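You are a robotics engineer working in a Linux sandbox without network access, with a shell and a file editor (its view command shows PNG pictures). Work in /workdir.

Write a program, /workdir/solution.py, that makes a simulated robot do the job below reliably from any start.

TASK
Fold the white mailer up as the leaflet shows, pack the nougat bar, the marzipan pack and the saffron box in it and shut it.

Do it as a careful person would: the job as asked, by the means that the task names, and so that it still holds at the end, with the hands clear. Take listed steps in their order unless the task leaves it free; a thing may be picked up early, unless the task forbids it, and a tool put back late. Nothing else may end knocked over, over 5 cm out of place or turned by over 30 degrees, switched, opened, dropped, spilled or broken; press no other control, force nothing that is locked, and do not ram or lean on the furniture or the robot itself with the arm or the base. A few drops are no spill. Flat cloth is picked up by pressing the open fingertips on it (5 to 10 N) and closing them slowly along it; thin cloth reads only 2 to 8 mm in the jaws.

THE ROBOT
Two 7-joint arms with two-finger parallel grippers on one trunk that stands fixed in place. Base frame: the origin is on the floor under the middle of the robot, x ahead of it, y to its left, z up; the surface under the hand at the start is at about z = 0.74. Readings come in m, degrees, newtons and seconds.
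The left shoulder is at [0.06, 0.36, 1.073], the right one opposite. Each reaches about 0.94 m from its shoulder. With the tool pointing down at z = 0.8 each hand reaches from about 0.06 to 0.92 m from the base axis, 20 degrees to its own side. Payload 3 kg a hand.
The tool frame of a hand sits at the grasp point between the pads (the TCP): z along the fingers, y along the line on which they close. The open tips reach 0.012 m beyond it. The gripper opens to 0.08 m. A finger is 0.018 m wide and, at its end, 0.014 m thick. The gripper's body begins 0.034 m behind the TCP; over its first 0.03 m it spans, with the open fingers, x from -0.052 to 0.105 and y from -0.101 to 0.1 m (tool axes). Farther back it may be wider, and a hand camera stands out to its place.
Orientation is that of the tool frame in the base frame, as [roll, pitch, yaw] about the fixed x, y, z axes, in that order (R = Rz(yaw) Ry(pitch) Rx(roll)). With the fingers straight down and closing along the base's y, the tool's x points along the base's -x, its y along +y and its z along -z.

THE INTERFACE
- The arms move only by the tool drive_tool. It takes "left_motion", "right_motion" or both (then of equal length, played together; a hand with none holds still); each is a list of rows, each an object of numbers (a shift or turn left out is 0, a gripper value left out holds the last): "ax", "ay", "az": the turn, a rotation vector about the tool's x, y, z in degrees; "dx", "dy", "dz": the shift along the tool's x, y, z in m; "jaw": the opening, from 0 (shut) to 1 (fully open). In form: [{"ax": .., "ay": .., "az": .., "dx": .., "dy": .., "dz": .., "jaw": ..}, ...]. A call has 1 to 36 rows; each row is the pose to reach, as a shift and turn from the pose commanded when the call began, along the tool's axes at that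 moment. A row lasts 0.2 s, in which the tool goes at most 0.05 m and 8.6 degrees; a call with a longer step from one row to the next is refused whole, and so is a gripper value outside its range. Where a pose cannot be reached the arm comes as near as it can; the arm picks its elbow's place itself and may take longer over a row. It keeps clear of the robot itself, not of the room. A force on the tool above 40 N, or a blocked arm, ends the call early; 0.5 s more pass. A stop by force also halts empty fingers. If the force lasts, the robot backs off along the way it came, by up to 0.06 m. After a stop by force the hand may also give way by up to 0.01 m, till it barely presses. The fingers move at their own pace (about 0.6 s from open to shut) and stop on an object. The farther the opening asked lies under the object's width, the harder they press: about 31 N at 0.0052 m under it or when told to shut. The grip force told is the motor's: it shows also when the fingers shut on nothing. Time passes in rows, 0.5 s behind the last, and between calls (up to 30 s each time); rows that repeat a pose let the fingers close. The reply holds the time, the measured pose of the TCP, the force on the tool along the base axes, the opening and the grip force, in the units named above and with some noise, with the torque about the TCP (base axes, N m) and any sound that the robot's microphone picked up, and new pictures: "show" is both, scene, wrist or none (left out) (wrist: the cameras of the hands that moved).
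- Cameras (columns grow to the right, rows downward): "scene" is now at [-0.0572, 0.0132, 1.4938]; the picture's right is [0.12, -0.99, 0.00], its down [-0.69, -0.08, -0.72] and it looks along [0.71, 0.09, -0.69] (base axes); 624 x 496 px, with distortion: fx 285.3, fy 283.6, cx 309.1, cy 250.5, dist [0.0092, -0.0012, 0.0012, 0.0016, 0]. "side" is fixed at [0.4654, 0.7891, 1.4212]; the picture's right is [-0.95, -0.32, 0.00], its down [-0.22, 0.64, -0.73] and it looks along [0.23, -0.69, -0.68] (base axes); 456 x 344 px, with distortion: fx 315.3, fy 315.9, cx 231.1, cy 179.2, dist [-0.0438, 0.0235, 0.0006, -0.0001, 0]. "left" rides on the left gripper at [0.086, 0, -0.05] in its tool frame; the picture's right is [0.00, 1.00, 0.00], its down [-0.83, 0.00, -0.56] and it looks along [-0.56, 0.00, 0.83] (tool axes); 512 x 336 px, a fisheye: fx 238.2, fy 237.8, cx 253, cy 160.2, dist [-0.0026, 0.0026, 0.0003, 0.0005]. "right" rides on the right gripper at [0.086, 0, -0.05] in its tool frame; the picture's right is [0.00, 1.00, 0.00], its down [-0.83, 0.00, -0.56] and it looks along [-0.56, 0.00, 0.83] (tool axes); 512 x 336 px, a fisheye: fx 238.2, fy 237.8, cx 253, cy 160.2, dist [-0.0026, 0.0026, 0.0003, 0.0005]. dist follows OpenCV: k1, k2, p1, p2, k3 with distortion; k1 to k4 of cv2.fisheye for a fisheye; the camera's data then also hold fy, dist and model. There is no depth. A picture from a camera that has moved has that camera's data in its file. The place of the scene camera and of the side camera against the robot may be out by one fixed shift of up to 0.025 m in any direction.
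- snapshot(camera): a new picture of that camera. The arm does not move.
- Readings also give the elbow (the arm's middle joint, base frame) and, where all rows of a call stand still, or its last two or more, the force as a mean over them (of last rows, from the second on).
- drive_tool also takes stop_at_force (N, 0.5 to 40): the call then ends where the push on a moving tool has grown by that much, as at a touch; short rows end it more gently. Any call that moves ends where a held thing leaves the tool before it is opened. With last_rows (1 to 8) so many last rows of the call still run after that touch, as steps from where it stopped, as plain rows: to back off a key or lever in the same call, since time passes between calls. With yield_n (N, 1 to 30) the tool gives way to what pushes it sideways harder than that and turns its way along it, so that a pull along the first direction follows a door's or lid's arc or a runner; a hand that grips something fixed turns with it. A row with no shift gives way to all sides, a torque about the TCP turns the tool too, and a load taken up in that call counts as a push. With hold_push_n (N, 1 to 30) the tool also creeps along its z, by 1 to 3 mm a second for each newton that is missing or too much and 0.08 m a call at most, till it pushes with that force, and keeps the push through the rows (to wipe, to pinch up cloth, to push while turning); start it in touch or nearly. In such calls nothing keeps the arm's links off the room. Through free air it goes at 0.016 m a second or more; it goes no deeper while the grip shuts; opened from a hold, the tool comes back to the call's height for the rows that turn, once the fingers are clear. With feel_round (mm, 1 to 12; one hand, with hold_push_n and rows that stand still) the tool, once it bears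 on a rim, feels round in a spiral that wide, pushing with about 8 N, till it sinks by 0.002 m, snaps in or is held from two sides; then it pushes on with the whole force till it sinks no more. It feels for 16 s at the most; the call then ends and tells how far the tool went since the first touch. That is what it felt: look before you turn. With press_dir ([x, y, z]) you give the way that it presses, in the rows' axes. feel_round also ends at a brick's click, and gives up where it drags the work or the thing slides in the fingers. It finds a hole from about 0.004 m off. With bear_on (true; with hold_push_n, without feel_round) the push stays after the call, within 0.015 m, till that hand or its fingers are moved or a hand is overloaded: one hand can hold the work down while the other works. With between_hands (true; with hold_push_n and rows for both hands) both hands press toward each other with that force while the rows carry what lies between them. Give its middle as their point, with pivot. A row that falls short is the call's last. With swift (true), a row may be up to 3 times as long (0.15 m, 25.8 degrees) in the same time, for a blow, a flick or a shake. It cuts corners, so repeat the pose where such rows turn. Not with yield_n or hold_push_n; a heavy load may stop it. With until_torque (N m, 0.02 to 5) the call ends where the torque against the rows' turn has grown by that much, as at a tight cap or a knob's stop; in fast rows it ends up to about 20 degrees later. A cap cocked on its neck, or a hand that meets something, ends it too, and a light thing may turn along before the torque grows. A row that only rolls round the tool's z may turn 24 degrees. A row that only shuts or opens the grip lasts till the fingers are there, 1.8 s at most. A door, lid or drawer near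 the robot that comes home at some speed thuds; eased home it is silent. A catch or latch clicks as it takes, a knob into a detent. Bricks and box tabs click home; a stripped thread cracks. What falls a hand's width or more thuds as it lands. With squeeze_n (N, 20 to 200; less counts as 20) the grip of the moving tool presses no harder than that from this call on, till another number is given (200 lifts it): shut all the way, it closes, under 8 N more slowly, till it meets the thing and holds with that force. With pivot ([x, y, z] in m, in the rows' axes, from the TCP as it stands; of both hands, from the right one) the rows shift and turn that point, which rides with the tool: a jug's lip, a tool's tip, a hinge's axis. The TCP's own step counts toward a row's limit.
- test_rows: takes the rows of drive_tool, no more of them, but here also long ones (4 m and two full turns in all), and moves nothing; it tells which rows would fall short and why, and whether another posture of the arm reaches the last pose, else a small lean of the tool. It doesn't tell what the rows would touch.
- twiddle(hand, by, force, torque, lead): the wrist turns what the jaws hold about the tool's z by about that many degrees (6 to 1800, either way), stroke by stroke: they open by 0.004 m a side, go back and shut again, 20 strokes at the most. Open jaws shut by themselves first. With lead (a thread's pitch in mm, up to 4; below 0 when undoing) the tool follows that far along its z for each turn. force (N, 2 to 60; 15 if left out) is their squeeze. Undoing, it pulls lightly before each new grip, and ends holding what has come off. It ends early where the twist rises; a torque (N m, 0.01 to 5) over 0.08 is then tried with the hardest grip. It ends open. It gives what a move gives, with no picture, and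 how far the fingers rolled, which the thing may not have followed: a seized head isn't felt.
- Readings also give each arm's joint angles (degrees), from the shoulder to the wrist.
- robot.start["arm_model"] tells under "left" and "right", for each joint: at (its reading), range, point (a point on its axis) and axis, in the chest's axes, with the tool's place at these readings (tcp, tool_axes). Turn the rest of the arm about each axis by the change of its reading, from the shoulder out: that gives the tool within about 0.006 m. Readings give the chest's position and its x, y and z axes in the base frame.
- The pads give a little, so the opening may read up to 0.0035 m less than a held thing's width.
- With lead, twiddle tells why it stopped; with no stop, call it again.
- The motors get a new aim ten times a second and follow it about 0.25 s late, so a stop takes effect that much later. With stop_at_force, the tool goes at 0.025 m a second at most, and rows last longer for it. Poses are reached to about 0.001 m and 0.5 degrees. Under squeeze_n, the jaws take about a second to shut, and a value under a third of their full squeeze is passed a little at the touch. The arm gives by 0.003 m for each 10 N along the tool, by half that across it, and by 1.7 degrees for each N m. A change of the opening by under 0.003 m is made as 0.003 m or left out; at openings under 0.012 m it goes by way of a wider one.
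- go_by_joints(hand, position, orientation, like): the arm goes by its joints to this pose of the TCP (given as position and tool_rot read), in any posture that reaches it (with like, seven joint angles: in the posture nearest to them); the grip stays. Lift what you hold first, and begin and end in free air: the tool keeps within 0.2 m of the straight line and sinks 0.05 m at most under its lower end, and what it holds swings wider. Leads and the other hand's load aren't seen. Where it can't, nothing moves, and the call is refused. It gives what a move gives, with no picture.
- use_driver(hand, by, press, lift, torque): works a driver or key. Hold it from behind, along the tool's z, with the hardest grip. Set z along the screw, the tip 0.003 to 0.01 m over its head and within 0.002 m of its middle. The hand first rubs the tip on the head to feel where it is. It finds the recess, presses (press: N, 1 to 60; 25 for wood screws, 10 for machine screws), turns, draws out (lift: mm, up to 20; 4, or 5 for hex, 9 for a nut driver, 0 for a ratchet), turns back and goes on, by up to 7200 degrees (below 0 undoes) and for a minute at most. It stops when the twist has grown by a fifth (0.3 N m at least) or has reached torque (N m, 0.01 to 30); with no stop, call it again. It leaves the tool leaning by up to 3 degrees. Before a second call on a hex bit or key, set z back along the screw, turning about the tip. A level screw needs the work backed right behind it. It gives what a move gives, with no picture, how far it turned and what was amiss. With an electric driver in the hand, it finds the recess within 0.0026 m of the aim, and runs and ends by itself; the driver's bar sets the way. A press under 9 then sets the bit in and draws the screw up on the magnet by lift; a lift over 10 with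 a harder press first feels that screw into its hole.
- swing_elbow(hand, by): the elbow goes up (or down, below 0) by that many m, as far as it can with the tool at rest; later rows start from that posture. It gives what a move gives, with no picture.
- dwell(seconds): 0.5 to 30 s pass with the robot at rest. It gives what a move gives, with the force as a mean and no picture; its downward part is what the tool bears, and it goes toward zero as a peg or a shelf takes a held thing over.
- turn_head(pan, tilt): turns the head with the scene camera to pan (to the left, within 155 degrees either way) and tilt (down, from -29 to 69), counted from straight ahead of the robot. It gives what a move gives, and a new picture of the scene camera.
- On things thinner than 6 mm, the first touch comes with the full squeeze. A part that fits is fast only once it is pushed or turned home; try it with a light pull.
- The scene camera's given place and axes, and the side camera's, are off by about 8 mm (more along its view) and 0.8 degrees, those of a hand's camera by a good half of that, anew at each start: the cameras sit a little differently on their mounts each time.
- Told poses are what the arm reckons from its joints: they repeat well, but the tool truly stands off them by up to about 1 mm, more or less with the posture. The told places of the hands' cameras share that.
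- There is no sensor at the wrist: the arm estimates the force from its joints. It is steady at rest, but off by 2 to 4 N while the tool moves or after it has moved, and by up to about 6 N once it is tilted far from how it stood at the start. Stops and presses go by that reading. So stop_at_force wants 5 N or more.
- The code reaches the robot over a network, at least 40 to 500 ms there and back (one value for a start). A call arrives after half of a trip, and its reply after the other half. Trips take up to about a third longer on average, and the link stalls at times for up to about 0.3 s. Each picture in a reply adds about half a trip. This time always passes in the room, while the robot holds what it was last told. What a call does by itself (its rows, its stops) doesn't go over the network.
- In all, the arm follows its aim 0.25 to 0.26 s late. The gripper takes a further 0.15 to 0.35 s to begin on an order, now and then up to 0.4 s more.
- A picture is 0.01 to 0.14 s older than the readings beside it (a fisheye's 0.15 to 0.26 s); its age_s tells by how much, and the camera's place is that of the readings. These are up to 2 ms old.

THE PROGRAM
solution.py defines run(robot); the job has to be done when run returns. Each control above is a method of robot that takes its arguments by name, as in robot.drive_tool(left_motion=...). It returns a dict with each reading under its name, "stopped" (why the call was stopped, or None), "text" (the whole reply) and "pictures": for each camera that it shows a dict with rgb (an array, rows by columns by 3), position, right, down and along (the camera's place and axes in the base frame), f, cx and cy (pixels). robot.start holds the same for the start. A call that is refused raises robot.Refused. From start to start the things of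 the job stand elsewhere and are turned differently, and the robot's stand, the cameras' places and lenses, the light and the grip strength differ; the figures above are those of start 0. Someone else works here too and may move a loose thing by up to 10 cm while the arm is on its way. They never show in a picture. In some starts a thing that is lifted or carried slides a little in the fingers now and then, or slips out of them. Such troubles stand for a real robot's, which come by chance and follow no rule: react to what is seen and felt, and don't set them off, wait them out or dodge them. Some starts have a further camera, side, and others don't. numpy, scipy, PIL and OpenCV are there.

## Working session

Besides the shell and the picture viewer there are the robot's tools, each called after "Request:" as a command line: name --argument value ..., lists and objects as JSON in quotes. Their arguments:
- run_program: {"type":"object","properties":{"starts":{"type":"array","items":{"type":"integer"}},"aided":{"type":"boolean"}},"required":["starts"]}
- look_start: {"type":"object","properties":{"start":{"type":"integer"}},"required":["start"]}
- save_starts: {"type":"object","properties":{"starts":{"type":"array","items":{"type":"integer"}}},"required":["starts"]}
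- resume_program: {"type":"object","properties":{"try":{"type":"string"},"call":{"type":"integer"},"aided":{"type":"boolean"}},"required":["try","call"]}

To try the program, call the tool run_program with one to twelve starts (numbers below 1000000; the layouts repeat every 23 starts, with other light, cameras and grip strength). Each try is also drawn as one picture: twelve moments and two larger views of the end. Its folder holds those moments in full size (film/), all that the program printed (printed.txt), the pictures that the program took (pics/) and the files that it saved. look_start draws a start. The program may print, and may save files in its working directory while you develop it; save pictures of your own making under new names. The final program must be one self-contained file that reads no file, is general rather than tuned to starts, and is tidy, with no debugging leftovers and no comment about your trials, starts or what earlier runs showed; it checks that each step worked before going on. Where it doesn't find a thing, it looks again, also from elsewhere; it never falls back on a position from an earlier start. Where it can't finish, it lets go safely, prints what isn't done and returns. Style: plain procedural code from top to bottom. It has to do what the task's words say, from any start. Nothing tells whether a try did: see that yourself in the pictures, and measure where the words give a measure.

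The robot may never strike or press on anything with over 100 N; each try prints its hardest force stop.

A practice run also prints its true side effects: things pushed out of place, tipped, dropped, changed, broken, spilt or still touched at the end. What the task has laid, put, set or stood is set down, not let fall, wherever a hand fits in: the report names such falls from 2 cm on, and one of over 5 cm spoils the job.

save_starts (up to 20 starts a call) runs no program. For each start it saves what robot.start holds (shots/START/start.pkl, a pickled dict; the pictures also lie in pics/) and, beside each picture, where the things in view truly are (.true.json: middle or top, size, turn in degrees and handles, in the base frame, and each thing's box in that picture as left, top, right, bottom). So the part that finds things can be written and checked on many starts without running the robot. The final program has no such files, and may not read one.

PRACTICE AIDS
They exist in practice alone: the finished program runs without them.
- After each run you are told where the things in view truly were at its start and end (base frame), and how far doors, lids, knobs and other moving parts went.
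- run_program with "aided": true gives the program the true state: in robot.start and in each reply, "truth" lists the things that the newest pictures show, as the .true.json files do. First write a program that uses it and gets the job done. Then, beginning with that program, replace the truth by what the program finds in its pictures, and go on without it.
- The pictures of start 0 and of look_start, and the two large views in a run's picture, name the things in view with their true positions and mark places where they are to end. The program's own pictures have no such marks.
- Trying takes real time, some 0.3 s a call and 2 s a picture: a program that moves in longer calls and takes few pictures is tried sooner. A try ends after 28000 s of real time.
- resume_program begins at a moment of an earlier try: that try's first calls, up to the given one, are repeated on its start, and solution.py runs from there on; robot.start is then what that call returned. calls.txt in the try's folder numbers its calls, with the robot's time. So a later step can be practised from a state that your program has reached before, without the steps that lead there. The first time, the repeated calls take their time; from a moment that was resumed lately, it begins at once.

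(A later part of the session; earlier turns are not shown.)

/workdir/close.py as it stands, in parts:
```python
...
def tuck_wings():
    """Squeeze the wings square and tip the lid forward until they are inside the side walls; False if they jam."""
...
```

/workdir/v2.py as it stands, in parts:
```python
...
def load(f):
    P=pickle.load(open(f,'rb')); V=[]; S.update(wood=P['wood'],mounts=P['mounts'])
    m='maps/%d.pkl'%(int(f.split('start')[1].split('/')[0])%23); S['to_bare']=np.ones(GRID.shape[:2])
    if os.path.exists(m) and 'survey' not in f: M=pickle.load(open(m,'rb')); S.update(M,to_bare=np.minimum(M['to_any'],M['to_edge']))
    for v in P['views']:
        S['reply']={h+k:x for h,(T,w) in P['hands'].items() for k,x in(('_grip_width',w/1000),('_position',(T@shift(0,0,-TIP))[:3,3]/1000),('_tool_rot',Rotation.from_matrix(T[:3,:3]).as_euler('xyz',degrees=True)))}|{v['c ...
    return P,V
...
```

```bash
cd /workdir && grep -E "^[0-9]+   \.|good |lay_in" runs/102_start5/log.txt | sed -E 's/l\[[^]]*\] F\[[^]]*\] w[0-9]+ //; s/FW=89 //; s/ [lr][IT]=[0-9]+(\([-+0-9]*\))?//g' | cut -c1-140 | head -70
```

```text
191 good marzipan pack 0.54 [ 666 -316  755] (array([-0.7, -1.8]), -1)
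193 good marzipan pack 0.80 [ 666 -316  755] (array([13.3, -0.2]), -1)
200   . r[412  58 100] F[-2  0 -1] w49 box [-1  0  0] [0 0 0] | 
203   . r[229  11 100] F[-1  1 -2] w49 box [-1  0  0] [0 0 0] | L=-55 TF=51
206   . r[-33   2  99] F[ 0  1 -2] w49 box [-1  0  0] [0 0 0] | L=-55 mar[-31  26 104]
209 lay_in ok 91/92 was [1 0] -0 err [-0.9 -0.6] -0.2   L=-55 
213   . r[414  58  58] F[-2 -1 -2] w49 box [1 1 0] [0 0 0] | 
216   . r[414  59  10] F[-1  2  0] w49 box [1 1 0] [0 0 0] | 
219   . r[414  58  10] F[-1  1  0] w59 box [1 1 0] [0 0 0] | 
222   . r[413  59 109] F[0 0 1] w59 box [1 1 0] [0 0 0] | 
224 good marzipan pack 0.52 [ 664 -315  755] (array([-0.3, -3.4]), -3)
226 good marzipan pack 0.76 [ 664 -315  755] (array([15.8, -0.7]), 0)
228 good marzipan pack 0.71 [ 664 -315  755] (array([26.8, -0.7]), 0)
235   . r[424  50 100] F[ 0  0 -2] w49 box [1 1 0] [0 0 0] | 
238   . r[230  10 100] F[-1  0  0] w49 box [1 1 0] [0 0 0] | L=-55 TF=51
241   . r[-32   1  99] F[-1 -1 -3] w49 box [1 1 0] [0 0 0] | L=-55 mar[-33  38 105]
244 lay_in ok 92/95 was [-1 -1] -0 err [-0.9 -0.5] -0.2   L=-55 
248   . r[423  49  55] F[-1  1  0] w49 box [1 1 0] [0 0 0] | 
251   . r[423  49  10] F[-1  2 -1] w49 box [1 1 0] [0 0 0] | 
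254   . r[423  49  10] F[-1  1  0] w59 box [1 1 0] [0 0 0] | 
257   . r[423  49 109] F[-1  0 -1] w59 box [1 1 0] [0 0 0] | 
259 good marzipan pack 0.52 [ 663 -314  755] (array([-3. , -2.8]), -2)
261 good marzipan pack 0.80 [ 663 -314  755] (array([ 9.9, -0.7]), 1)
268   . r[408  58 100] F[ 0  1 -1] w49 box [1 1 0] [0 0 0] | 
271   . r[230  10 100] F[0 0 0] w49 box [1 1 0] [0 0 0] | L=-55 TF=51
274   . r[-33   1  99] F[-2  1 -3] w49 box [1 1 0] [0 0 0] | L=-55 mar[-34  21 104]
277 lay_in ok 90/94 was [-1 -1] -0 err [-1.1 -0.5] -0.1   L=-55 
281   . r[-34 -20  86] F[-1 -1 -3] w49 box [1 0 0] [0 0 0] | L=-55 mar[-33   1  90]
284   . r[-33 -20  21] F[-1  0 -1] w49 box [1 0 0] [0 0 0] | mar[-33   0  25]
287   . r[-33 -15  20] F[ 0  2 -2] w49 box [1 1 0] [0 0 0] | mar[-33   4  25]
290   . r[-33 -15  21] F[ 0  1 -1] w57 box [1 1 0] [0 0 0] | mar[-34   4  12]
293   . r[  0 -44 161] F[-1  2  0] w57 box [1 1 0] [0 0 0] | L=-55 mar[-34   4  12]
295 lay_in ok 89/89 was [-1 -1] 0 err [-1.1  0.6] 0.1   L=-55 
297 good saffron box 0.75 [ 594 -271  754] (array([-1.4,  3.1]), 0)
299 good saffron box 0.82 [ 594 -271  754] (array([-0.2,  0.2]), 0)
306   . r[ 39 -10 101] F[-1  1 -1] w41 box [1 0 0] [0 0 0] | L=-55 mar[-34   4  12] saf[ 37 -10 105]
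309 lay_in ok 118/126 was [-1  0] 0 err [-0.9  0.5] 0.3   L=-55 
312   . r[ 37 -10  85] F[-1  1 -1] w41 box [1 0 0] [0 0 0] | L=-55 mar[-34   4  12] saf[ 36 -10  89]
315   . r[ 38 -10  20] F[ 0  0 -2] w41 box [ 1 -1  0] [0 0 0] | L=-55 mar[-34   4  12] saf[36 -9 24]
318   . r[38 -4 20] F[0 1 0] w41 box [ 1 -1  0] [0 0 0] | L=-55 mar[-34   4  12] saf[36 -3 25]
321   . r[38 -4 20] F[0 1 0] w49 box [ 1 -1  0] [0 0 0] | L=-55 mar[-34   4  12] saf[37 -3 11]
324   . r[ -1 -45 160] F[ 0  0 -2] w49 box [ 1 -1  0] [0 0 0] | L=-55 mar[-34   4  12] saf[37 -3 11]
326 lay_in ok 90/91 was [-1  1] 0 err [-1.3  0.7] 0.1   L=-55 
328 good nougat bar 0.70 [ 739 -361  754] (array([-0.6, -0. ]), -1)
330 good nougat bar 0.77 [ 739 -361  754] (array([-1.5, -0.5]), 0)
337   . r[437 146 100] F[-1  1 -2] w43 box [1 0 0] [0 0 0] |  mar[-33   4  12] saf[38 -4 11]
340   . r[230  10 101] F[-1  1 -2] w43 box [ 2 -1  0] [0 0 0] | L=-55 TF=51 mar[-34   4  12] saf[37 -4 11]
343   . r[  0   1 100] F[ 0  0 -2] w43 box [ 1 -1  0] [0 0 0] | L=-55 mar[-34   4  12] saf[37 -3 11] nou[  1   1 103]
346 lay_in ok 33/43 was [-1  1] 0 err [ 0.  -0.4] 0.4   L=-55 
349   . r[  0   1 101] F[ 1  1 -2] w43 box [0 0 0] [0 0 0] | L=-55 mar[-34   4  12] saf[37 -3 11] nou[  1  -1 104]
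352   . r[ 0  1 36] F[-2 -1 -3] w43 box [0 0 0] [0 0 0] | mar[-34   4  12] saf[37 -3 11] nou[ 1 -1 39]
355   . r[ 0  7 36] F[-3  1 -2] w43 box [0 0 0] [0 0 0] | mar[-34   4  12] saf[37 -3 11] nou[ 1  5 39]
358   . r[ 0  7 36] F[-2  1 -1] w52 box [0 0 0] [0 0 0] | mar[-34   4  12] saf[37 -3 11] nou[ 1  6 29]
361   . r[  0 -45 161] F[-1  2  1] w52 box [0 0 0] [0 0 0] | L=-55 mar[-34   4  12] saf[37 -3 11] nou[ 1  6 29]
363 lay_in ok 89/89 was [0 0] 0 err [-1.   0.7] 0.1   L=-55 
```

```bash
cd /workdir && grep -E "tuck|shut_lid|leave_wing|crush" runs/102_start5/moves.txt | sed -E 's/\(.*//' | cut -c1-175 | sed -n '9,24p;44,52p'; grep -E "tuck_w|fold_wings|slide" runs/102_start5/log.txt | cut -c1-140|tail -8;  grep -E "tuck|shut_lid|leave_wing|crush" runs/099_start16/moves.txt | sed -E 's/\(.*//' | cut -c1-175 | sed -n '10,22p'
```

```text
386 crush_flap/play l[-162   -9  207] F[2 0 0] w40 r[  0  43 224] F[-1  1 -1] w56 [  36    2  -25  140   93   27 -113] [ 25  38  17  78 -12  65 -46] 
387 crush_flap/play l[-163   -9  207] F[ 1 -1  0] w40 r[145  15 176] F[-1  0 -2] w56 [  35    2  -25  140   93   27 -113] [-32  43  70 131  51 -23 -79] 
388 swing/tuck_wings l[-174   56  140] F[ 2 -1  1] w40 r[174  55 140] F[-1  1 -3] w40 [  19   34  -26  106   66   78 -129] [-34  48  54 112  23  36 -95] 
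392 tuck_wings/shut_lid l[-139   75  140] F[ 1 -1 -2] w40 r[139  77 141] F[-2  1 -3] w40 [  19   40  -24   96   64   83 -116] [-26  52  50 100  22  45 -85] 
393 tuck_wings/shut_lid l[-95  74 141] F[-4 -2 -1] w40 r[ 95  75 142] F[ 4 -1 -4] w40 [  22   40  -23   96   66   80 -114] [-21  54  50  97  21  43 -83] 
394 tuck_wings/shut_lid l[-84  76 140] F[ 0 -1  0] w40 r[ 84  77 140] F[-1  0 -2] w40 [  15   54  -18   72   57  101 -122] [-14  67  49  71  12  73 -93] 
395 tuck_wings/shut_lid l[-87  28 132] F[1 0 1] w40 r[ 87  31 133] F[ 0  1 -3] w40 [  24   36  -21  102   59   79 -145] [ -24   54   54  101   11   45 -106] stopped in row 16 
396 leave_wing/shut_lid l[-87  29 132] F[ 1 -1  0] w40 r[152  31 177] F[-1  0 -3] w40 [  24   36  -21  102   59   79 -145] [ -34   48   58  106   13   51 -109] 
397 leave_wing/shut_lid l[-153   29  177] F[ 3 -2 -1] w40 r[152  31 177] F[-1  0 -4] w40 [  19   32  -24  102   54   85 -145] [ -34   48   58  106   13   51 -109] 
398 swing/shut_lid l[-153   29  177] F[ 2 -1  0] w40 r[ 90 -10 215] F[-1  0  0] w40 [  19   32  -24  102   54   85 -145] [  2  24  35 106 -17  54 -44] 
402 swing/tuck_wings l[-174   54  141] F[ 2 -2  0] w40 r[173  55 139] F[-2  2 -4] w40 [  19   30  -24  112   64   75 -130] [-36  44  56 118  28  34 -99] 
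406 tuck_wings/shut_lid l[-139   55  140] F[0 0 0] w40 r[139  55 140] F[-1  1 -4] w40 [  22   30  -24  113   67   73 -128] [-32  46  55 116  27  32 -96] 
407 tuck_wings/shut_lid l[-94  54 140] F[-2 -1  1] w40 r[ 95  54 141] F[ 1  0 -4] w40 [  25   29  -22  114   69   69 -126] [-26  48  55 113  27  30 -93] 
408 tuck_wings/shut_lid l[-84  56 140] F[ 0 -2  0] w40 r[ 86  57 140] F[ 1  2 -4] w40 [  21   40  -20   95   56   89 -134] [ -21   56   51   94   15   57 -101] 
409 tuck_wings/shut_lid l[-88  25 128] F[ 2 -1  0] w40 r[ 88  26 128] F[ 0 -1 -3] w40 [  24   30  -20  113   59   73 -149] [ -26   50   55  111   14   39 -111] stopped in row 
410 leave_wing/shut_lid l[-88  26 128] F[ 2 -1 -1] w40 r[154  27 174] F[ 0  1 -2] w40 [  24   30  -20  113   59   73 -149] [ -38   43   60  116   16   45 -113] 
444 leave_wing/tuck_flap l[-155   12  140] F[ 4  0 -1] w40 r[ 12 -25 120] F[0 0 2] w41 [  15    9  -14  140   62   55 -170] [ 27  24  20 120 -21  35 -28] 
445 tuck_flap/shut_lid l[-154   12  140] F[ 3 -1 -1] w40 r[ 11 -24  87] F[-1  1  2] w42 [  15    9  -14  140   62   55 -170] [ 48  26  -1 124 -59  21  11] 
446 tuck_flap/shut_lid l[-154   12  140] F[ 3  0 -1] w40 r[ 11 -37  96] F[-1  2  2] w60 [  15    9  -14  140   62   55 -170] [ 25  28  23 119 -17  36 -31] 
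447 tuck_flap/shut_lid l[-154   12  140] F[ 3  0 -1] w40 r[ 12 -42  77] F[-2  0  3] w60 [  15    9  -14  140   62   55 -170] [ 26  30  22 120 -19  34 -29] 
448 lift_off/shut_lid l[-154   12  140] F[ 2 -1  0] w40 r[ 12 -42 116] F[-2  1 -3] w60 [  15    9  -14  140   62   55 -170] [ 24  25  24 120 -16  38 -32] 
450 press_lid/shut_lid l[-154   12  140] F[ 2 -1  0] w40 r[  0 -35  67] F[1 0 4] w0 [  15    9  -14  140   62   55 -170] [ 27  32  21 117 -20  34 -28] 
451 swing/shut_lid l[-154   12  140] F[ 2 -1  0] w40 r[ 91 -10 215] F[-2  1  0] w0 [  15    9  -14  140   62   55 -170] [ 15   9  26 125  -5  47 -46] 
133 slide [580 150] 100
142 slide [580 150] 100
180 slide [594  76] -90
377 fold_wings ok 91/110 was [2 1] 1 err [-1.5 -0.7] 0.8    
391 tuck_wings ok 76/103 was [-3 -7] 0 err [-0.6 -0.8] -0.0    
405 tuck_wings ok 79/89 was [-1  1] -1 err [-0.6  0.3] -0.4   lT=95(-5) lI=85(+5) lW=51(-3) rT=95(-5) rI=85(+5) 
419 tuck_wings ok 70/82 was [-1  1] -1 err [-0.6  0.2] -0.3   lT=94(-4) lI=86(+4) lW=51(-3) rT=95(-5) rI=85(+5) 
433 tuck_wings ok 64/80 was [-1  3] -1 err [-0.4  0.6] -0.6   lT=95(-5) lI=85(+5) lW=51(-3) rT=95(-5) rI=85(+5) 
261 swing/tuck_wings l[-173   56  140] F[-3  0  2] w40 r[174  56 140] F[-1  0 -2] w40 [ 128  -38 -126  122   28   47 -109] [  41   30  -31  116   77   68 -124] 
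265 tuck_wings/shut_lid l[-140   72  141] F[-4  1  1] w40 r[138  71 141] F[0 0 0] w40 [ 134  -41 -128  116   27   48  -99] [  38   38  -28  102   74   75 -115] 
266 tuck_wings/shut_lid l[-95  70 142] F[-9  1  0] w40 r[ 94  69 142] F[ 2  0 -2] w40 [ 138  -42 -127  116   28   45  -97] [  41   39  -27  101   76   73 -112] 
267 tuck_wings/shut_lid l[-85  72 141] F[-4 -2  0] w40 r[ 84  71 141] F[ 0  0 -2] w40 [ 146  -53 -131   97   16   70 -105] [  32   51  -22   79   67   94 -120] 
268 tuck_wings/shut_lid l[-88  23 127] F[-2  0  1] w40 r[ 87  22 128] F[-2 -1 -1] w40 [ 134  -42 -122  123   18   43 -122] [  44   35  -26  106   70   70 -144] stopped in row 
269 leave_wing/shut_lid l[-88  23 127] F[-2  0  1] w40 r[153  24 174] F[-2  0 -2] w40 [ 134  -42 -122  123   18   43 -122] [  40   28  -29  110   64   74 -144] 
270 leave_wing/shut_lid l[-154   24  172] F[-2 -1  2] w40 r[153  24 173] F[-1  0 -2] w40 [ 123  -36 -118  124   18   52 -125] [  40   28  -29  110   64   74 -144] 
271 swing/shut_lid l[-154   24  172] F[-2 -2  3] w40 r[ 90  -9 215] F[1 1 1] w40 [ 123  -36 -118  124   18   52 -125] [ 75  20 -43 114  17  52 -70] 
275 swing/tuck_flap l[-402   16  280] F[-2  1  1] w40 r[ 12 -41 157] F[0 1 2] w42 [  84   46 -106  133   47   71  -48] [ 88  22 -43 126  12  28 -54] 
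278 tuck_flap/shut_lid l[-401   16  280] F[-3  2  2] w40 r[ 12 -30 111] F[ 2 -3  5] w42 [  84   46 -106  133   47   71  -48] [ 82  29 -36 125  17  23 -58] 
279 tuck_flap/shut_lid l[-401   16  280] F[0 1 0] w40 r[ 12 -17 110] F[ 1 -3  4] w42 [  84   46 -106  133   47   71  -48] [ 82  30 -37 124  17  20 -57] stopped in row 9 
280 lift_off/shut_lid l[-402   16  280] F[0 1 1] w40 r[ 12 -16 149] F[0 0 0] w42 [  84   46 -106  133   47   71  -48] [ 85  26 -41 124  12  24 -55] 
281 swing/shut_lid l[-401   16  280] F[-1 -2  0] w40 r[ 90 -10 216] F[-1  1 -1] w42 [  84   46 -106  133   47   71  -48] [ 79  15 -45 121  14  50 -67] 
```

```bash
cd /workdir && ls runs/102_start5 | grep -E "look_.*(tuck|fold_w|shut)"; cat v6.py; python3 - <<'E'
import pickle,glob
for r in sorted(glob.glob('runs/099*')+glob.glob('runs/10[12]*')):
    f=sorted(glob.glob(r+'/look_*tuck_wings.pkl'))
    if f:
        d=pickle.load(open(f[0],'rb')); A=d['tangles']; print(r[5:],len(f),{str(k):round(A[k],1) for k in('back','lid','flap',('wing',-1),('wing',1),('top',-1),('top',1))},'lid' in d['seen'])
E
```

```text
look_38_fold_wings.pkl
look_39_tuck_wings.pkl
look_40_shut_lid.pkl
look_41_tuck_wings.pkl
look_42_shut_lid.pkl
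look_43_tuck_wings.pkl
look_44_shut_lid.pkl
look_45_tuck_wings.pkl
look_46_tuck_flap.pkl
look_47_shut_lid.pkl
# v6.py RUN N... : replay looks exactly; left estimate, right truth
from v2 import *
def replay2(f):
    P,V=load(f); n=len(set(v['camera'] for v in V)); V=V[-n:]
    S.update(box=P['box'],angles=dict(P['angles'])); it=iter(V); pic=v1.picture; v1.picture=lambda h:next(it)
    ok=look(*[v['camera'] for v in V],ranges=P['ranges']); v1.picture=pic; return P,V,ok
if __name__=='__main__':
  rows=[]
  for a in sys.argv[1:]:
    r,n=a.split(':'); f=glob.glob('runs/%s*/look_%02d_*'%(r,int(n)))[0]; P,V,ok=replay2(f); E=inv(P['tfloor'])@S['box']
    print(a,ok,E[:2,3],'%.1f'%heading(E)," ".join("%s:%d/%d@%.0f(%.0f)"%(k if isinstance(k,str) else "lr"[k[1]>0]+k[0].replace(" ",""),*v,S["angles"][k],P['tangles'].get(k,0)) for k,v in S["shown"].items() if v[1]))
    rows+=[draw(v,1.0) for v in V]
  rows+=[0*rows[0]]*(-len(rows)%3*(len(rows)>3)); cv2.imwrite('m.png',np.vstack([np.hstack(rows[k:k+3]) for k in range(0,len(rows),3)]))
099_start1 1 {'back': 89.1, 'lid': -61.5, 'flap': 52.0, "('wing', -1)": 48.5, "('wing', 1)": 47.9, "('top', -1)": 90.9, "('top', 1)": 90.7} False
099_start16 2 {'back': 89.4, 'lid': -62.6, 'flap': 49.9, "('wing', -1)": 48.3, "('wing', 1)": 48.2, "('top', -1)": 91.5, "('top', 1)": 92.1} False
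099_start6 1 {'back': 89.0, 'lid': -62.6, 'flap': 50.5, "('wing', -1)": 49.2, "('wing', 1)": 46.9, "('top', -1)": 90.9, "('top', 1)": 92.7} False
101_start0 1 {'back': 89.3, 'lid': -60.7, 'flap': 51.0, "('wing', -1)": 49.1, "('wing', 1)": 47.3, "('top', -1)": 91.4, "('top', 1)": 92.5} False
101_start17 1 {'back': 89.0, 'lid': -62.7, 'flap': 51.6, "('wing', -1)": 48.4, "('wing', 1)": 47.4, "('top', -1)": 91.9, "('top', 1)": 92.4} False
101_start3 1 {'back': 89.1, 'lid': -62.8, 'flap': 47.2, "('wing', -1)": 49.4, "('wing', 1)": 45.8, "('top', -1)": 90.1, "('top', 1)": 91.3} False
101_start4 1 {'back': 89.1, 'lid': -60.7, 'flap': 49.6, "('wing', -1)": 49.4, "('wing', 1)": 46.5, "('top', -1)": 90.0, "('top', 1)": 91.5} False
102_start13 1 {'back': 89.2, 'lid': -55.4, 'flap': 51.3, "('wing', -1)": 47.2, "('wing', 1)": 49.0, "('top', -1)": 91.2, "('top', 1)": 92.7} False
102_start5 4 {'back': 89.2, 'lid': -55.2, 'flap': 50.0, "('wing', -1)": 49.6, "('wing', 1)": 46.6, "('top', -1)": 90.0, "('top', 1)": 90.5} False
102_start7 1 {'back': 89.5, 'lid': -56.4, 'flap': 50.3, "('wing', -1)": 50.4, "('wing', 1)": 45.9, "('top', -1)": 90.1, "('top', 1)": 91.6} False
102_start9 1 {'back': 89.3, 'lid': -57.1, 'flap': 52.1, "('wing', -1)": 47.6, "('wing', 1)": 48.1, "('top', -1)": 90.9, "('top', 1)": 92.0} False
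```

```bash
cd /workdir && python3 v6.py 102_start5:39 102_start5:41 102_start7:$(ls runs/102_start7 | grep tuck_wings | cut -c6-7) | cut -c1-330; grep -E "crush" runs/102_start5/moves.txt | sed -E 's/l\[[^]]*\] F\[[^]]*\] w[0-9]+ //' | cut -c1-70;  grep -E "crush" runs/102_start7/moves.txt | sed -E 's/l\[[^]]*\] F\[[^]]*\] w[0-9]+ //' | cut -c1-70
```

```text
102_start5:39 True [-1.1 -0.7] -0.0 front:29/54@90(89) louter:30/42@90(90) linner:10/10@90(89) lwing:2/9@48(50) router:41/42@90(90) rinner:1/6@90(89) rwing:3/6@50(47)
102_start5:41 True [-1.3  0.7] -0.5 front:37/55@90(90) louter:29/42@90(90) linner:6/6@90(85) lwing:0/1@48(51) router:42/42@90(90) rwing:3/4@50(50)
102_start7:34 True [-2.9 -1.2] -0.0 front:38/54@90(89) louter:25/42@90(90) linner:10/10@90(89) lwing:2/6@49(50) router:42/42@90(90) rinner:3/8@90(88) rwing:5/5@47(46)
378 crush_flap/play r[146  15 237] F[ 0  1 -2] w64 [  36    2  -25  14
379 crush_flap/play r[ -1  76 240] F[-3  1  0] w64 [  36    2  -25  14
380 crush_flap/play r[ -1  69 160] F[-1 -1  3] w64 [  36    2  -25  14
381 crush_flap/play r[ -1  48 146] F[-1 -2  2] w44 [  36    2  -25  14
382 crush_flap/play r[ -1  52 145] F[-2 -1  1] w33 [  36    2  -25  14
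383 crush_flap/play r[  0  58 146] F[-2 -1  2] w24 [  36    2  -25  14
384 crush_flap/play r[ -1  59 146] F[-2 -2  1] w24 [  36    2  -25  14
385 crush_flap/play r[  1  43 145] F[1 0 2] w56 [  36    2  -25  140  
386 crush_flap/play r[  0  43 224] F[-1  1 -1] w56 [  36    2  -25  14
387 crush_flap/play r[145  15 176] F[-1  0 -2] w56 [  35    2  -25  14
310 crush_flap/play r[142  19 237] F[0 3 1] w64 [  64   -5  -56  146  
311 crush_flap/play r[  0  76 239] F[ 0  0 -1] w64 [  64   -5  -55  14
312 crush_flap/play r[  0  70 161] F[-1 -2  7] w64 [  64   -5  -55  14
313 crush_flap/play r[  0  49 145] F[ 0 -1  2] w44 [  64   -5  -55  14
314 crush_flap/play r[  0  53 145] F[ 2 -2  4] w34 [  64   -5  -55  14
315 crush_flap/play r[  0  58 145] F[ 1 -1  3] w22 [  64   -5  -55  14
316 crush_flap/play r[  0  42 144] F[-1  0  1] w56 [  64   -5  -55  14
317 crush_flap/play r[  0  43 224] F[ 1 -1  0] w56 [  64   -5  -55  14
318 crush_flap/play r[143  19 176] F[0 2 0] w56 [  64   -5  -55  146  
```

View /workdir/m.png

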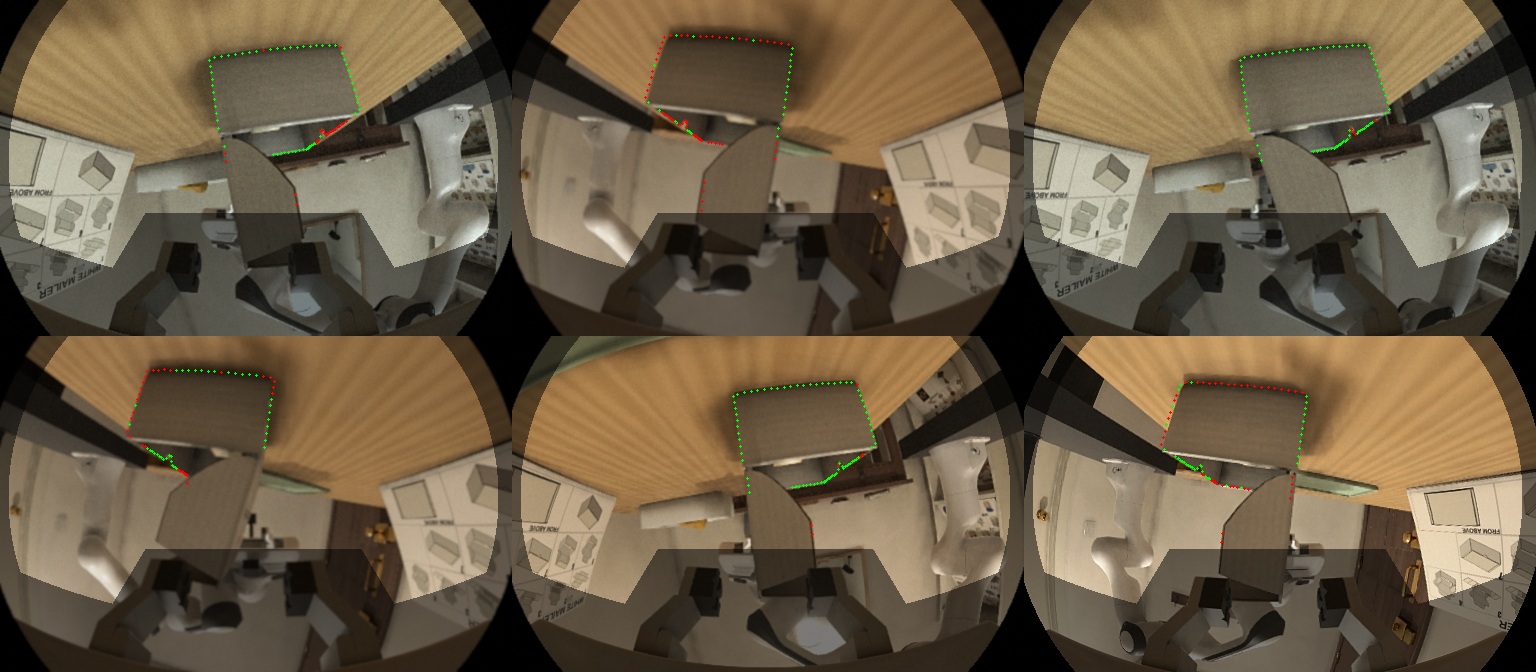

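```bash
cd /workdir && wc -l lib.py see.py plan.py steps.py close.py job.py dev.py && cat mk && cat close.py
```

```text
  299 lib.py
  270 see.py
  123 plan.py
  486 steps.py
  357 close.py
   39 job.py
  109 dev.py
 1683 total
#!/usr/bin/env python3
# mk "play args" [RUN step]
import sys,glob,pickle,ast,zlib
a=sys.argv[1:]; s=''.join(open('/workdir/'+f).read() for f in('lib.py','see.py','plan.py','steps.py','close.py','job.py','dev.py'))
args=a[0] if a else ''
if len(a)>2:
    f=glob.glob('/workdir/runs/%s*/mark_%s.pkl'%(a[1],a[2]))[0]; b=open(f,'rb').read()
    s+='\nSAVED=%r\n'%zlib.compress(b); print(f.split('/')[3],'call',pickle.loads(b)['D']['calls']); args='%r,'%a[2]+args
s+='def run(robot): play(robot,%s)\n'%args if args else 'def run(robot): play(robot)\n'
ast.parse(s); open('/workdir/solution.py','w').write(s)


# ---------------------------------------------------------------- packing

# name: length, width, height; then how it is lowered in: its place, the camera's side, the hand's roll and pitch
GOODS = {'marzipan pack': ((100, 50, 18), ((-33, 1, 20), 270, -8, 8)),
         'saffron box': ((60, 42, 17), ((38, -10, 20), 270, 8, 8)),
         'nougat bar': ((120, 45, 17), ((0, 1, 36), 0, 12, 0))}
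OFF_CENTRE = {'marzipan pack': 11}  # it has to reach the back wall before the hand does
OVER_BOX = tool((0, -45, 160), 270)


def good_colours(view, near, reach, cell, hidden=True):
    """A level grid through near, how clearly each cell shows neither tray nor wood, and which good its colours suggest."""
    def gap(colour):
        warm, yellow = np.moveaxis(tint - colour, -1, 0)
        return np.hypot(warm - 0.35 * yellow, 0.4 * yellow)

    def around(mask):
        return ndimage.maximum_filter(ndimage.uniform_filter(mask * 1.0, int(12 / cell)) > 0.6, int(44 / cell))

    grid = near + np.stack(np.broadcast_arrays(*np.mgrid[-reach:reach:cell, -reach:reach:cell], 0), -1)
    eye, tint = lens_pose(view)[:3, 3], np.nan_to_num(sample(view, 'tint', grid))
    mailer = meets_card(stacked_frames(S['box'], S['angles']), eye, grid.reshape(-1, 3), np.inf).reshape(grid.shape[:2])
    tint[ndimage.maximum_filter(mailer & hidden, int(16 / cell)) | ~(on_table('to_edge', eye, grid) > 0)] = 0
    green = np.median(np.vstack([tint[gap(TRAY) < 0.045], TRAY]), axis=0)
    red, purple = around((tint[..., 0] > 0.15) & (tint[..., 1] > -0.35)), around(tint[..., 1] < -0.42)
    cream = (gap((-0.15, -0.19)) < 0.09) & ~red & ~purple & (on_table('to_tall', eye, grid) > 0)
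    return (grid, np.clip(np.minimum(gap(green), gap((0, 0))) / 0.03 - 1, 0, 1),
            {'marzipan pack': red, 'saffron box': purple, 'nougat bar': cream})


def find_good(view, name, near, reach):
    """The frame on top of a good, searched for in the level plane through near; None if it is not there."""
    length, width, height = GOODS[name][0]
    corners = np.array([(-1, -1, 0), (1, -1, 0), (1, 1, 0), (-1, 1, 0)]) * (length / 2, width / 2, 0)
    grid, foreign, colours = good_colours(view, near, reach + 80, 2.5)
    score, index, rough = best_match(foreign * colours[name], [corners[:, :2]], range(0, 180, 6), 2.5, 8)
    S['score'] = score
    if score < 0.4:
        return None
    near, eye = grid[index], lens_pose(view)[:3, 3]
    grid, foreign, _ = good_colours(view, near, length / 2 + 20, 1)
    fits = []
    for yaw in rough + np.r_[-9:9.1:1.5, 81:99.1:1.5]:
        top = apply(turn(Z, yaw), corners)
        underside = top + (eye - near - top) * height / (eye[2] - near[2] + height)
        outline = cv2.convexHull(np.vstack([top, underside])[:, :2].astype(np.float32))[:, 0]
        fits.append(best_match(foreign, [outline], [0], 1, 5)[:2] + (yaw,))
    _, index, yaw = max(fits)
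    return shift(grid[index]) @ turn(Z, yaw)


def on_tray(place):
    return least('to_any', level(place, 0)[None], [(0, 0, 0)])[0] < 0


def good_grasp(top, name):
    """The easier of the two ways round to grasp a good across its width, 4 mm above its underside."""
    poses = [tool((*top[:2, 3], TABLE + 4 + 6 * on_tray(top[:2, 3])), heading(top) + half) for half in (0, 180)]
    pose = min(poses, key=lambda T: strain('right', T) + abs(heading(T) % 360 - 210) / 200)
    return pose @ shift(OFF_CENTRE.get(name, 0)) @ turn(Y, GOODS[name][1][3])


def search_good(name):
    """Look for a good over the tray, then over the rest of the table."""
    middle = S['tray'].mean(0) if len(S['tray']) else GRID[90, 110]
    for x, y in (middle[:2], middle[:2] - (100, 0), (middle[:2] + S['box'][:2, 3]) / 2, S['box'][:2, 3]):
        swing({'right': tool((np.clip(x - 50, 400, 680), y, TABLE + 220), 180)}, 200)
        top = find_good(picture('right'), name, np.array([x, y, TABLE + 6 + GOODS[name][0][2]]), 220)
        if top is not None:
            return top
    return None


def pick(name, top):
    """Grasp a good and lift it a little; False if it is not in the hand then."""
    _, width, height = GOODS[name][0]
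    grasp = good_grasp(top, name)
    for _ in range(4):
        swing({'right': above(grasp, 100)}, 100, jaw={'right': width + 18})
        top = find_good(picture('right'), name, grasp[:3, 3] + (height - 4) * Z, 60)
        if top is None:
            return False
        before, grasp = grasp, good_grasp(top, name)
        if np.linalg.norm((grasp - before) @ (50, 0, 0, 1)) < 15:
            break
    swing({'right': above(grasp, 24)})
    if move({'right': grasp}, stop_at_force=7):
        lift_off('right', 1.5)
    if S['right'][2, 3] < grasp[2, 3] + 8:
        grip('right', 0, squeeze_n=20)
        if abs(opening('right') - width) < 5:
            move({'right': above(grasp, 30)}, step=20)
            return abs(opening('right') - width) < 5
        grip('right', width + 18)
    lift_off('right', 100)
    return False


def marzipan_offset(pitch):
    """Where the middle of the held marzipan pack is, from the fingers toward the hand's camera."""
    ends = np.arange(22, 80, 0.5)
    underside = [[(x, y, 4) for x in ends] for y in range(-15, 16, 5)]
    red = sample(picture('right'), 'tint', apply(S['right'] @ turn(Y, -pitch), underside))[..., 0] > 0.1
    return ends[red.mean(0) > 0.5].max(initial=22) - 50


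def carry_round_lid():
    """From behind the box, bring the right hand to its side, clear of the open lid."""
    u, v, _ = local('right')[:3, 3]
    for aside in ((max(abs(u), 230), v), (230, 10)) if v > 20 else ():
        place = apply(S['box'], (np.copysign(aside[0], u), aside[1], 100))
        swing({'right': shift(place - S['right'][:3, 3]) @ S['right']}, 100, step=25)


def lay_in(name):
    """Bring the held good into the box and let it go there; False if it is not in then."""
    (_, width, _), (place, camera, roll, pitch) = GOODS[name]
    taken = S['right']
    hover = tool((*place[:2], 100), camera) @ turn(Y, pitch)
    carry_round_lid()
    for _ in range(3):
        expected = S['box']
        swing({'right': expected @ hover}, 100, step=25, twist=6)
        if abs(opening('right') - width) > 5:
            return False
        locate('right', 'left')
        if apart(S['box'], expected) > 20:
            continue
        offset = marzipan_offset(pitch) if name == 'marzipan pack' else 0
        if not -23 < offset < 1:
            break
        goal = tool(place, camera) @ turn(X, roll) @ shift(-offset) @ turn(Y, pitch)
        work({'right': above(goal, 65)})
        work({'right': goal}, stop_at_force=7)
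        if local('right')[2, 3] < place[2] + 12:
            work({'right': shift(0, 6) @ local('right')}, step=2)  # out of the way of the tuck flap
            grip('right', width + 7)
            work({'right': [above(goal, 70), OVER_BOX]})
            locate('right')
            return True
        lift_off('right', 100 - local('right')[2, 3])
    swing({'right': above(taken, 15)}, 215, step=25, twist=6)
    set_down('right')
    return False


def set_down(hand):
    move({hand: above(S[hand], TABLE + 4 - S[hand][2, 3])}, stop_at_force=7)
    grip(hand, opening(hand) + 10)
    lift_off(hand, 100)


def seen_in_box(name):
    swing({'right': S['box'] @ tool((0, 50, 170), 270)}, 170)
    grid, _, colours = good_colours(picture('right'), apply(S['box'], (0, 0, 21)), 100, 2.5, hidden=False)
    u, v, _ = np.moveaxis(apply(inv(S['box']), grid), -1, 0)
    return colours[name][(np.abs(u) < 85) & (np.abs(v) < 50)].mean() > 0.12


def pack(name):
    for _ in range(6):
        top = search_good(name)
        if top is None and seen_in_box(name) or top is not None and pick(name, top) and lay_in(name):
            return
    raise Trouble('the %s could not be packed' % name)


def pack_goods():
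    slide('left', last_place())
    leave_side('left')
    locate('left')
    move({'left': shift(0, 80, 40) @ S['left']})
    travel('left', tool((540, S['box'][1, 3] + 300, TABLE + 270), 130))
    for name in GOODS:
        pack(name)


# ---------------------------------------------------------------- shutting

def wing_hold(side, lid, wing, under=0):
    return (crease('back', 89) @ crease('lid', lid) @ crease(('wing', side), wing)
            @ shift(114 * side, 180, 1.5 - under) @ tool((0, 0, 0), 38 * side - 90, 90, 90 - 52 * side))


def astride_wing(side, lid, out, behind=0, skew=25, up=77):
    """One finger lies behind the lid, the other holds the wing square to it."""
    T = turn(X, -0.45 * (lid + 10)) @ turn(Y, side * skew) @ tool((0, 0, 0), side * 40 - 90, 90, 90 - side * 50)
    ahead = np.sign(T[2, 1])
    front, rear = [apply(T, [(x, ahead * k * (20 + y), -z) for x in (-9, 9) for y in (0, 14) for z in (0, 18)])
                   for k in (1, -1)]
    place = (side * (88.5 + out - (side * front[:, 0]).min()), 123.5 + up - front[:, 1].mean(), -behind - rear[:, 2].max())
    return crease('back', 89) @ crease('lid', lid) @ shift(np.array(place)) @ T


def last_place():
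    scenes = [{hand: [wing_hold(side, -34, 0, 22) @ shift(0, 0, -60), wing_hold(side, 50, 0), astride_wing(side, -8, 80, 6, 0),
                      astride_wing(side, 50, 0)] for side, hand in HANDS.items()}, {'left': [astride_side(1, 24)]},
              {'right': [OVER_BOX, tool((-33, 1, 100), 270), tool((0, 1, 100), 0)]},
              {'left': [wing_hold(-1, -25, 0)], 'right': [wing_hold(1, -25, 105)]},
              {'left': [wing_hold(-1, -25, 105)], 'right': [wing_hold(1, -25, 35)]}]
    return best_place((570, 100, -90), range(-130, -49, 10), scenes, shape(S['angles']), [(-80, -25), (80, -25), (0, 40)])


def both_jaws(width):
    return dict.fromkeys(HANDS.values(), width)


def grip_both(width):
    move({hand: [S[hand]] * 2 for hand in HANDS.values()}, jaw=both_jaws(width), squeeze_n=200)


def let_go_both():
    grip_both(40)
    move({hand: S[hand] @ shift(0, 0, -70) for hand in HANDS.values()})


def pinch_wings():
    holds = {hand: wing_hold(side, -34, 0, 22) for side, hand in HANDS.items()}
    for _ in range(4):
        swing({hand: S['box'] @ above(hold, 75) @ shift(0, 0, -70) for hand, hold in holds.items()}, 200, jaw=both_jaws(80))
        locate('right', 'left')
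        if apart(S['box'], S['place']) > 50:
            park('left')
            take_hold('right', front_hold(pinch(40), 88))
            slide('right', S['place'])
            let_go('right', 130)
            continue
        work({hand: [holds[hand] @ shift(0, 0, -60), holds[hand], wing_hold(side, -34, 0)] for side, hand in HANDS.items()}, step=15)
        grip_both(0)
        if holds_card('left') and holds_card('right'):
            return
        let_go_both()
    raise Trouble('the wings could not be grasped')


def fold_wings():
    """Pinch both wings, bend the lid forward and back with them, and fold each in turn."""
    pinch_wings()
    stages = route([(-34, 0, 0), (50, 0, 0), (-25, 0, 0), (-25, 0, 105), (-25, 0, 35), (-25, 105, 35), (-8, 48, 48)], 5)
    work({hand: [wing_hold(side, stage[0], stage[1 + (side > 0)]) for stage in stages] for side, hand in HANDS.items()},
         step=15, twist=5)
    if not (holds_card('left') and holds_card('right')):
        raise Trouble('a wing slipped from the fingers')
    let_go_both()
    S['angles'].update({'lid': -5, 'flap': 51, ('wing', -1): 48, ('wing', 1): 48})
    look('right', 'left')


def nearer_side():
    """The side whose hand reaches over the upright lid more easily."""
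    return min(HANDS, key=lambda side: strain(HANDS[side], S['box'] @ mirrored(side, tool((0, 70, 250), 0))) - 0.1 * side)


def crush_flap():
    """Fold the flap flat against the upright lid between the fingers, so that it stays square."""
    def on_flap(flap):
        return mirrored(side, tool(apply(upright @ crease('flap', flap), (0, 269, 0)) + 32 * Y, 0))

    def astride(width):
        return mirrored(side, tool(apply(upright, (0, 200, 0)) + (4 - width / 2) * Y, 0))

    side, upright = nearer_side(), crease('back', 89) @ crease('lid', -5)
    hand, other = HANDS[side], HANDS[-side]
    start = local(hand)
    move({other: S[other] @ shift(0, 0, -45), hand: above(S[hand], 60)}, jaw={hand: 64})
    for _ in range(3):
        work({hand: above(on_flap(50), 35)})
        if not work({hand: [on_flap(flap) for flap in range(50, 131, 10)]}, stop_at_force=18):
            break
        lift_off(hand, 240 - local(hand)[2, 3])
        locate(hand, other, ranges={'lid': (-25, 15)})
    else:
        raise Trouble('the flap does not fold')
    for width in (44, 34, 24, 56):
        work({hand: [astride(width)] * 2}, jaw={hand: width})
    work({hand: above(astride(56), 80)}, step=15)
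    work({hand: [above(start, 50), start]})
    S['angles'].update(lid=0.1, flap=85)


def tuck_wings():
    """Squeeze the wings square and tip the lid forward until they are inside the side walls; False if they jam."""
    def both(*points, **options):
        return work({hand: [astride_wing(side, *point) for point in points] for side, hand in HANDS.items()}, **options)

    swing({hand: S['box'] @ astride_wing(side, -7, 80, 6, 0) for side, hand in HANDS.items()}, 200, jaw=both_jaws(40))
    locate('right', 'left', ranges={'lid': (-20, 30)})
    start = np.clip(S['angles']['lid'] - 2, -22, -7)
    both((start, 80, 6, 0), (start, 45, 6, 0), step=15)
    if (both((start, 20, 6, 0), (start, -1, 4, 0), step=3, stop_at_force=14)
            or both((start, -1, 4, 12), (start, -1, 3, 25), twist=3)
            or both(*[(lid, -1, 0, 25, 77 - 0.12 * lid) for lid in range(5, 51, 5)], step=4, stop_at_force=16)):
        return False
    both((50, 4, 0, 25, 71), step=2)
    S['angles'].update({'lid': 44, ('wing', -1): 90, ('wing', 1): 90})
    return True


def leave_wing(side):
    hand = HANDS[side]
    work({hand: [shift(side * out, 1, up) @ local(hand) for out, up in ((26, 4), (66, 45))]}, step=15)


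def tuck_flap(side, lid_held):
    """With one finger on the lid and one on the flap, steer the flap in behind the front wall; False if it jams."""
    def on_flap(flap, lid):
        front = apply(crease('back', 90) @ crease('lid', 46) @ crease('flap', flap), (12, 268, 0))
        return mirrored(side, turn(X, lid - 46, (0, 56.5, 68.5)) @ tool(front, 0, 5, 270, (0, 21, 0)))

    def behind_edge(lid):
        return mirrored(side, tool(apply(crease('back', 90) @ crease('lid', lid), (12, 192, 0)) - 30 * Y, 0))

    hand, start = HANDS[side], np.clip(S['angles']['lid'] - 3, 46, 54)
    swing({hand: S['box'] @ above(on_flap(75, start), 40)}, 170, jaw={hand: 42})
    look(hand)
    if work({hand: [on_flap(flap, start) for flap in (75, 85, 95)]}, step=5, stop_at_force=14):
        return False
    if lid_held:
        leave_wing(-side)
    if work({hand: [on_flap(flap, start) for flap in (102, 109, 114, 119)]
             + [on_flap(119, lid) for lid in np.linspace(start, 67, 6)[1:]]}, step=3.5, stop_at_force=14):
        return False
    work({hand: behind_edge(69)}, jaw={hand: 60}, twist=5)
    return not work({hand: [behind_edge(lid) for lid in (75, 80, 85)]}, step=2, stop_at_force=14)


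def press_lid(side):
    hand = HANDS[side]
    swing({hand: S['box'] @ mirrored(side, tool((0, -35, 120), 0))}, 120, jaw={hand: 0})
    work({hand: mirrored(side, tool((0, -35, 66), 0))}, step=2.5, stop_at_force=18)
    S['angles'].update(lid=90, flap=90)


def shut_lid():
    """Tuck in the wings and the flap and press the lid down; the lid's angle tells how far that has got."""
    side = nearer_side()
    hand, other = HANDS[side], HANDS[-side]
    for _ in range(5):
        wings_out = S['angles']['lid'] < 30
        going = not wings_out or tuck_wings()
        if wings_out:
            leave_wing(side)
        if going and S['angles']['lid'] < 75:
            going = tuck_flap(side, wings_out)
            lift_off(hand, 40)
        if going:
            press_lid(side)
        if abs(local(other)[0, 3]) < 130:
            leave_wing(-side)
        swing({hand: S['box'] @ mirrored(side, tool((90, -10, 215), 0))}, 215)
        park(other)
        locate(hand, ranges={'lid': (-15, 93)})
        if S['angles']['lid'] > 85:
            return
    raise Trouble('the lid does not stay shut')
```

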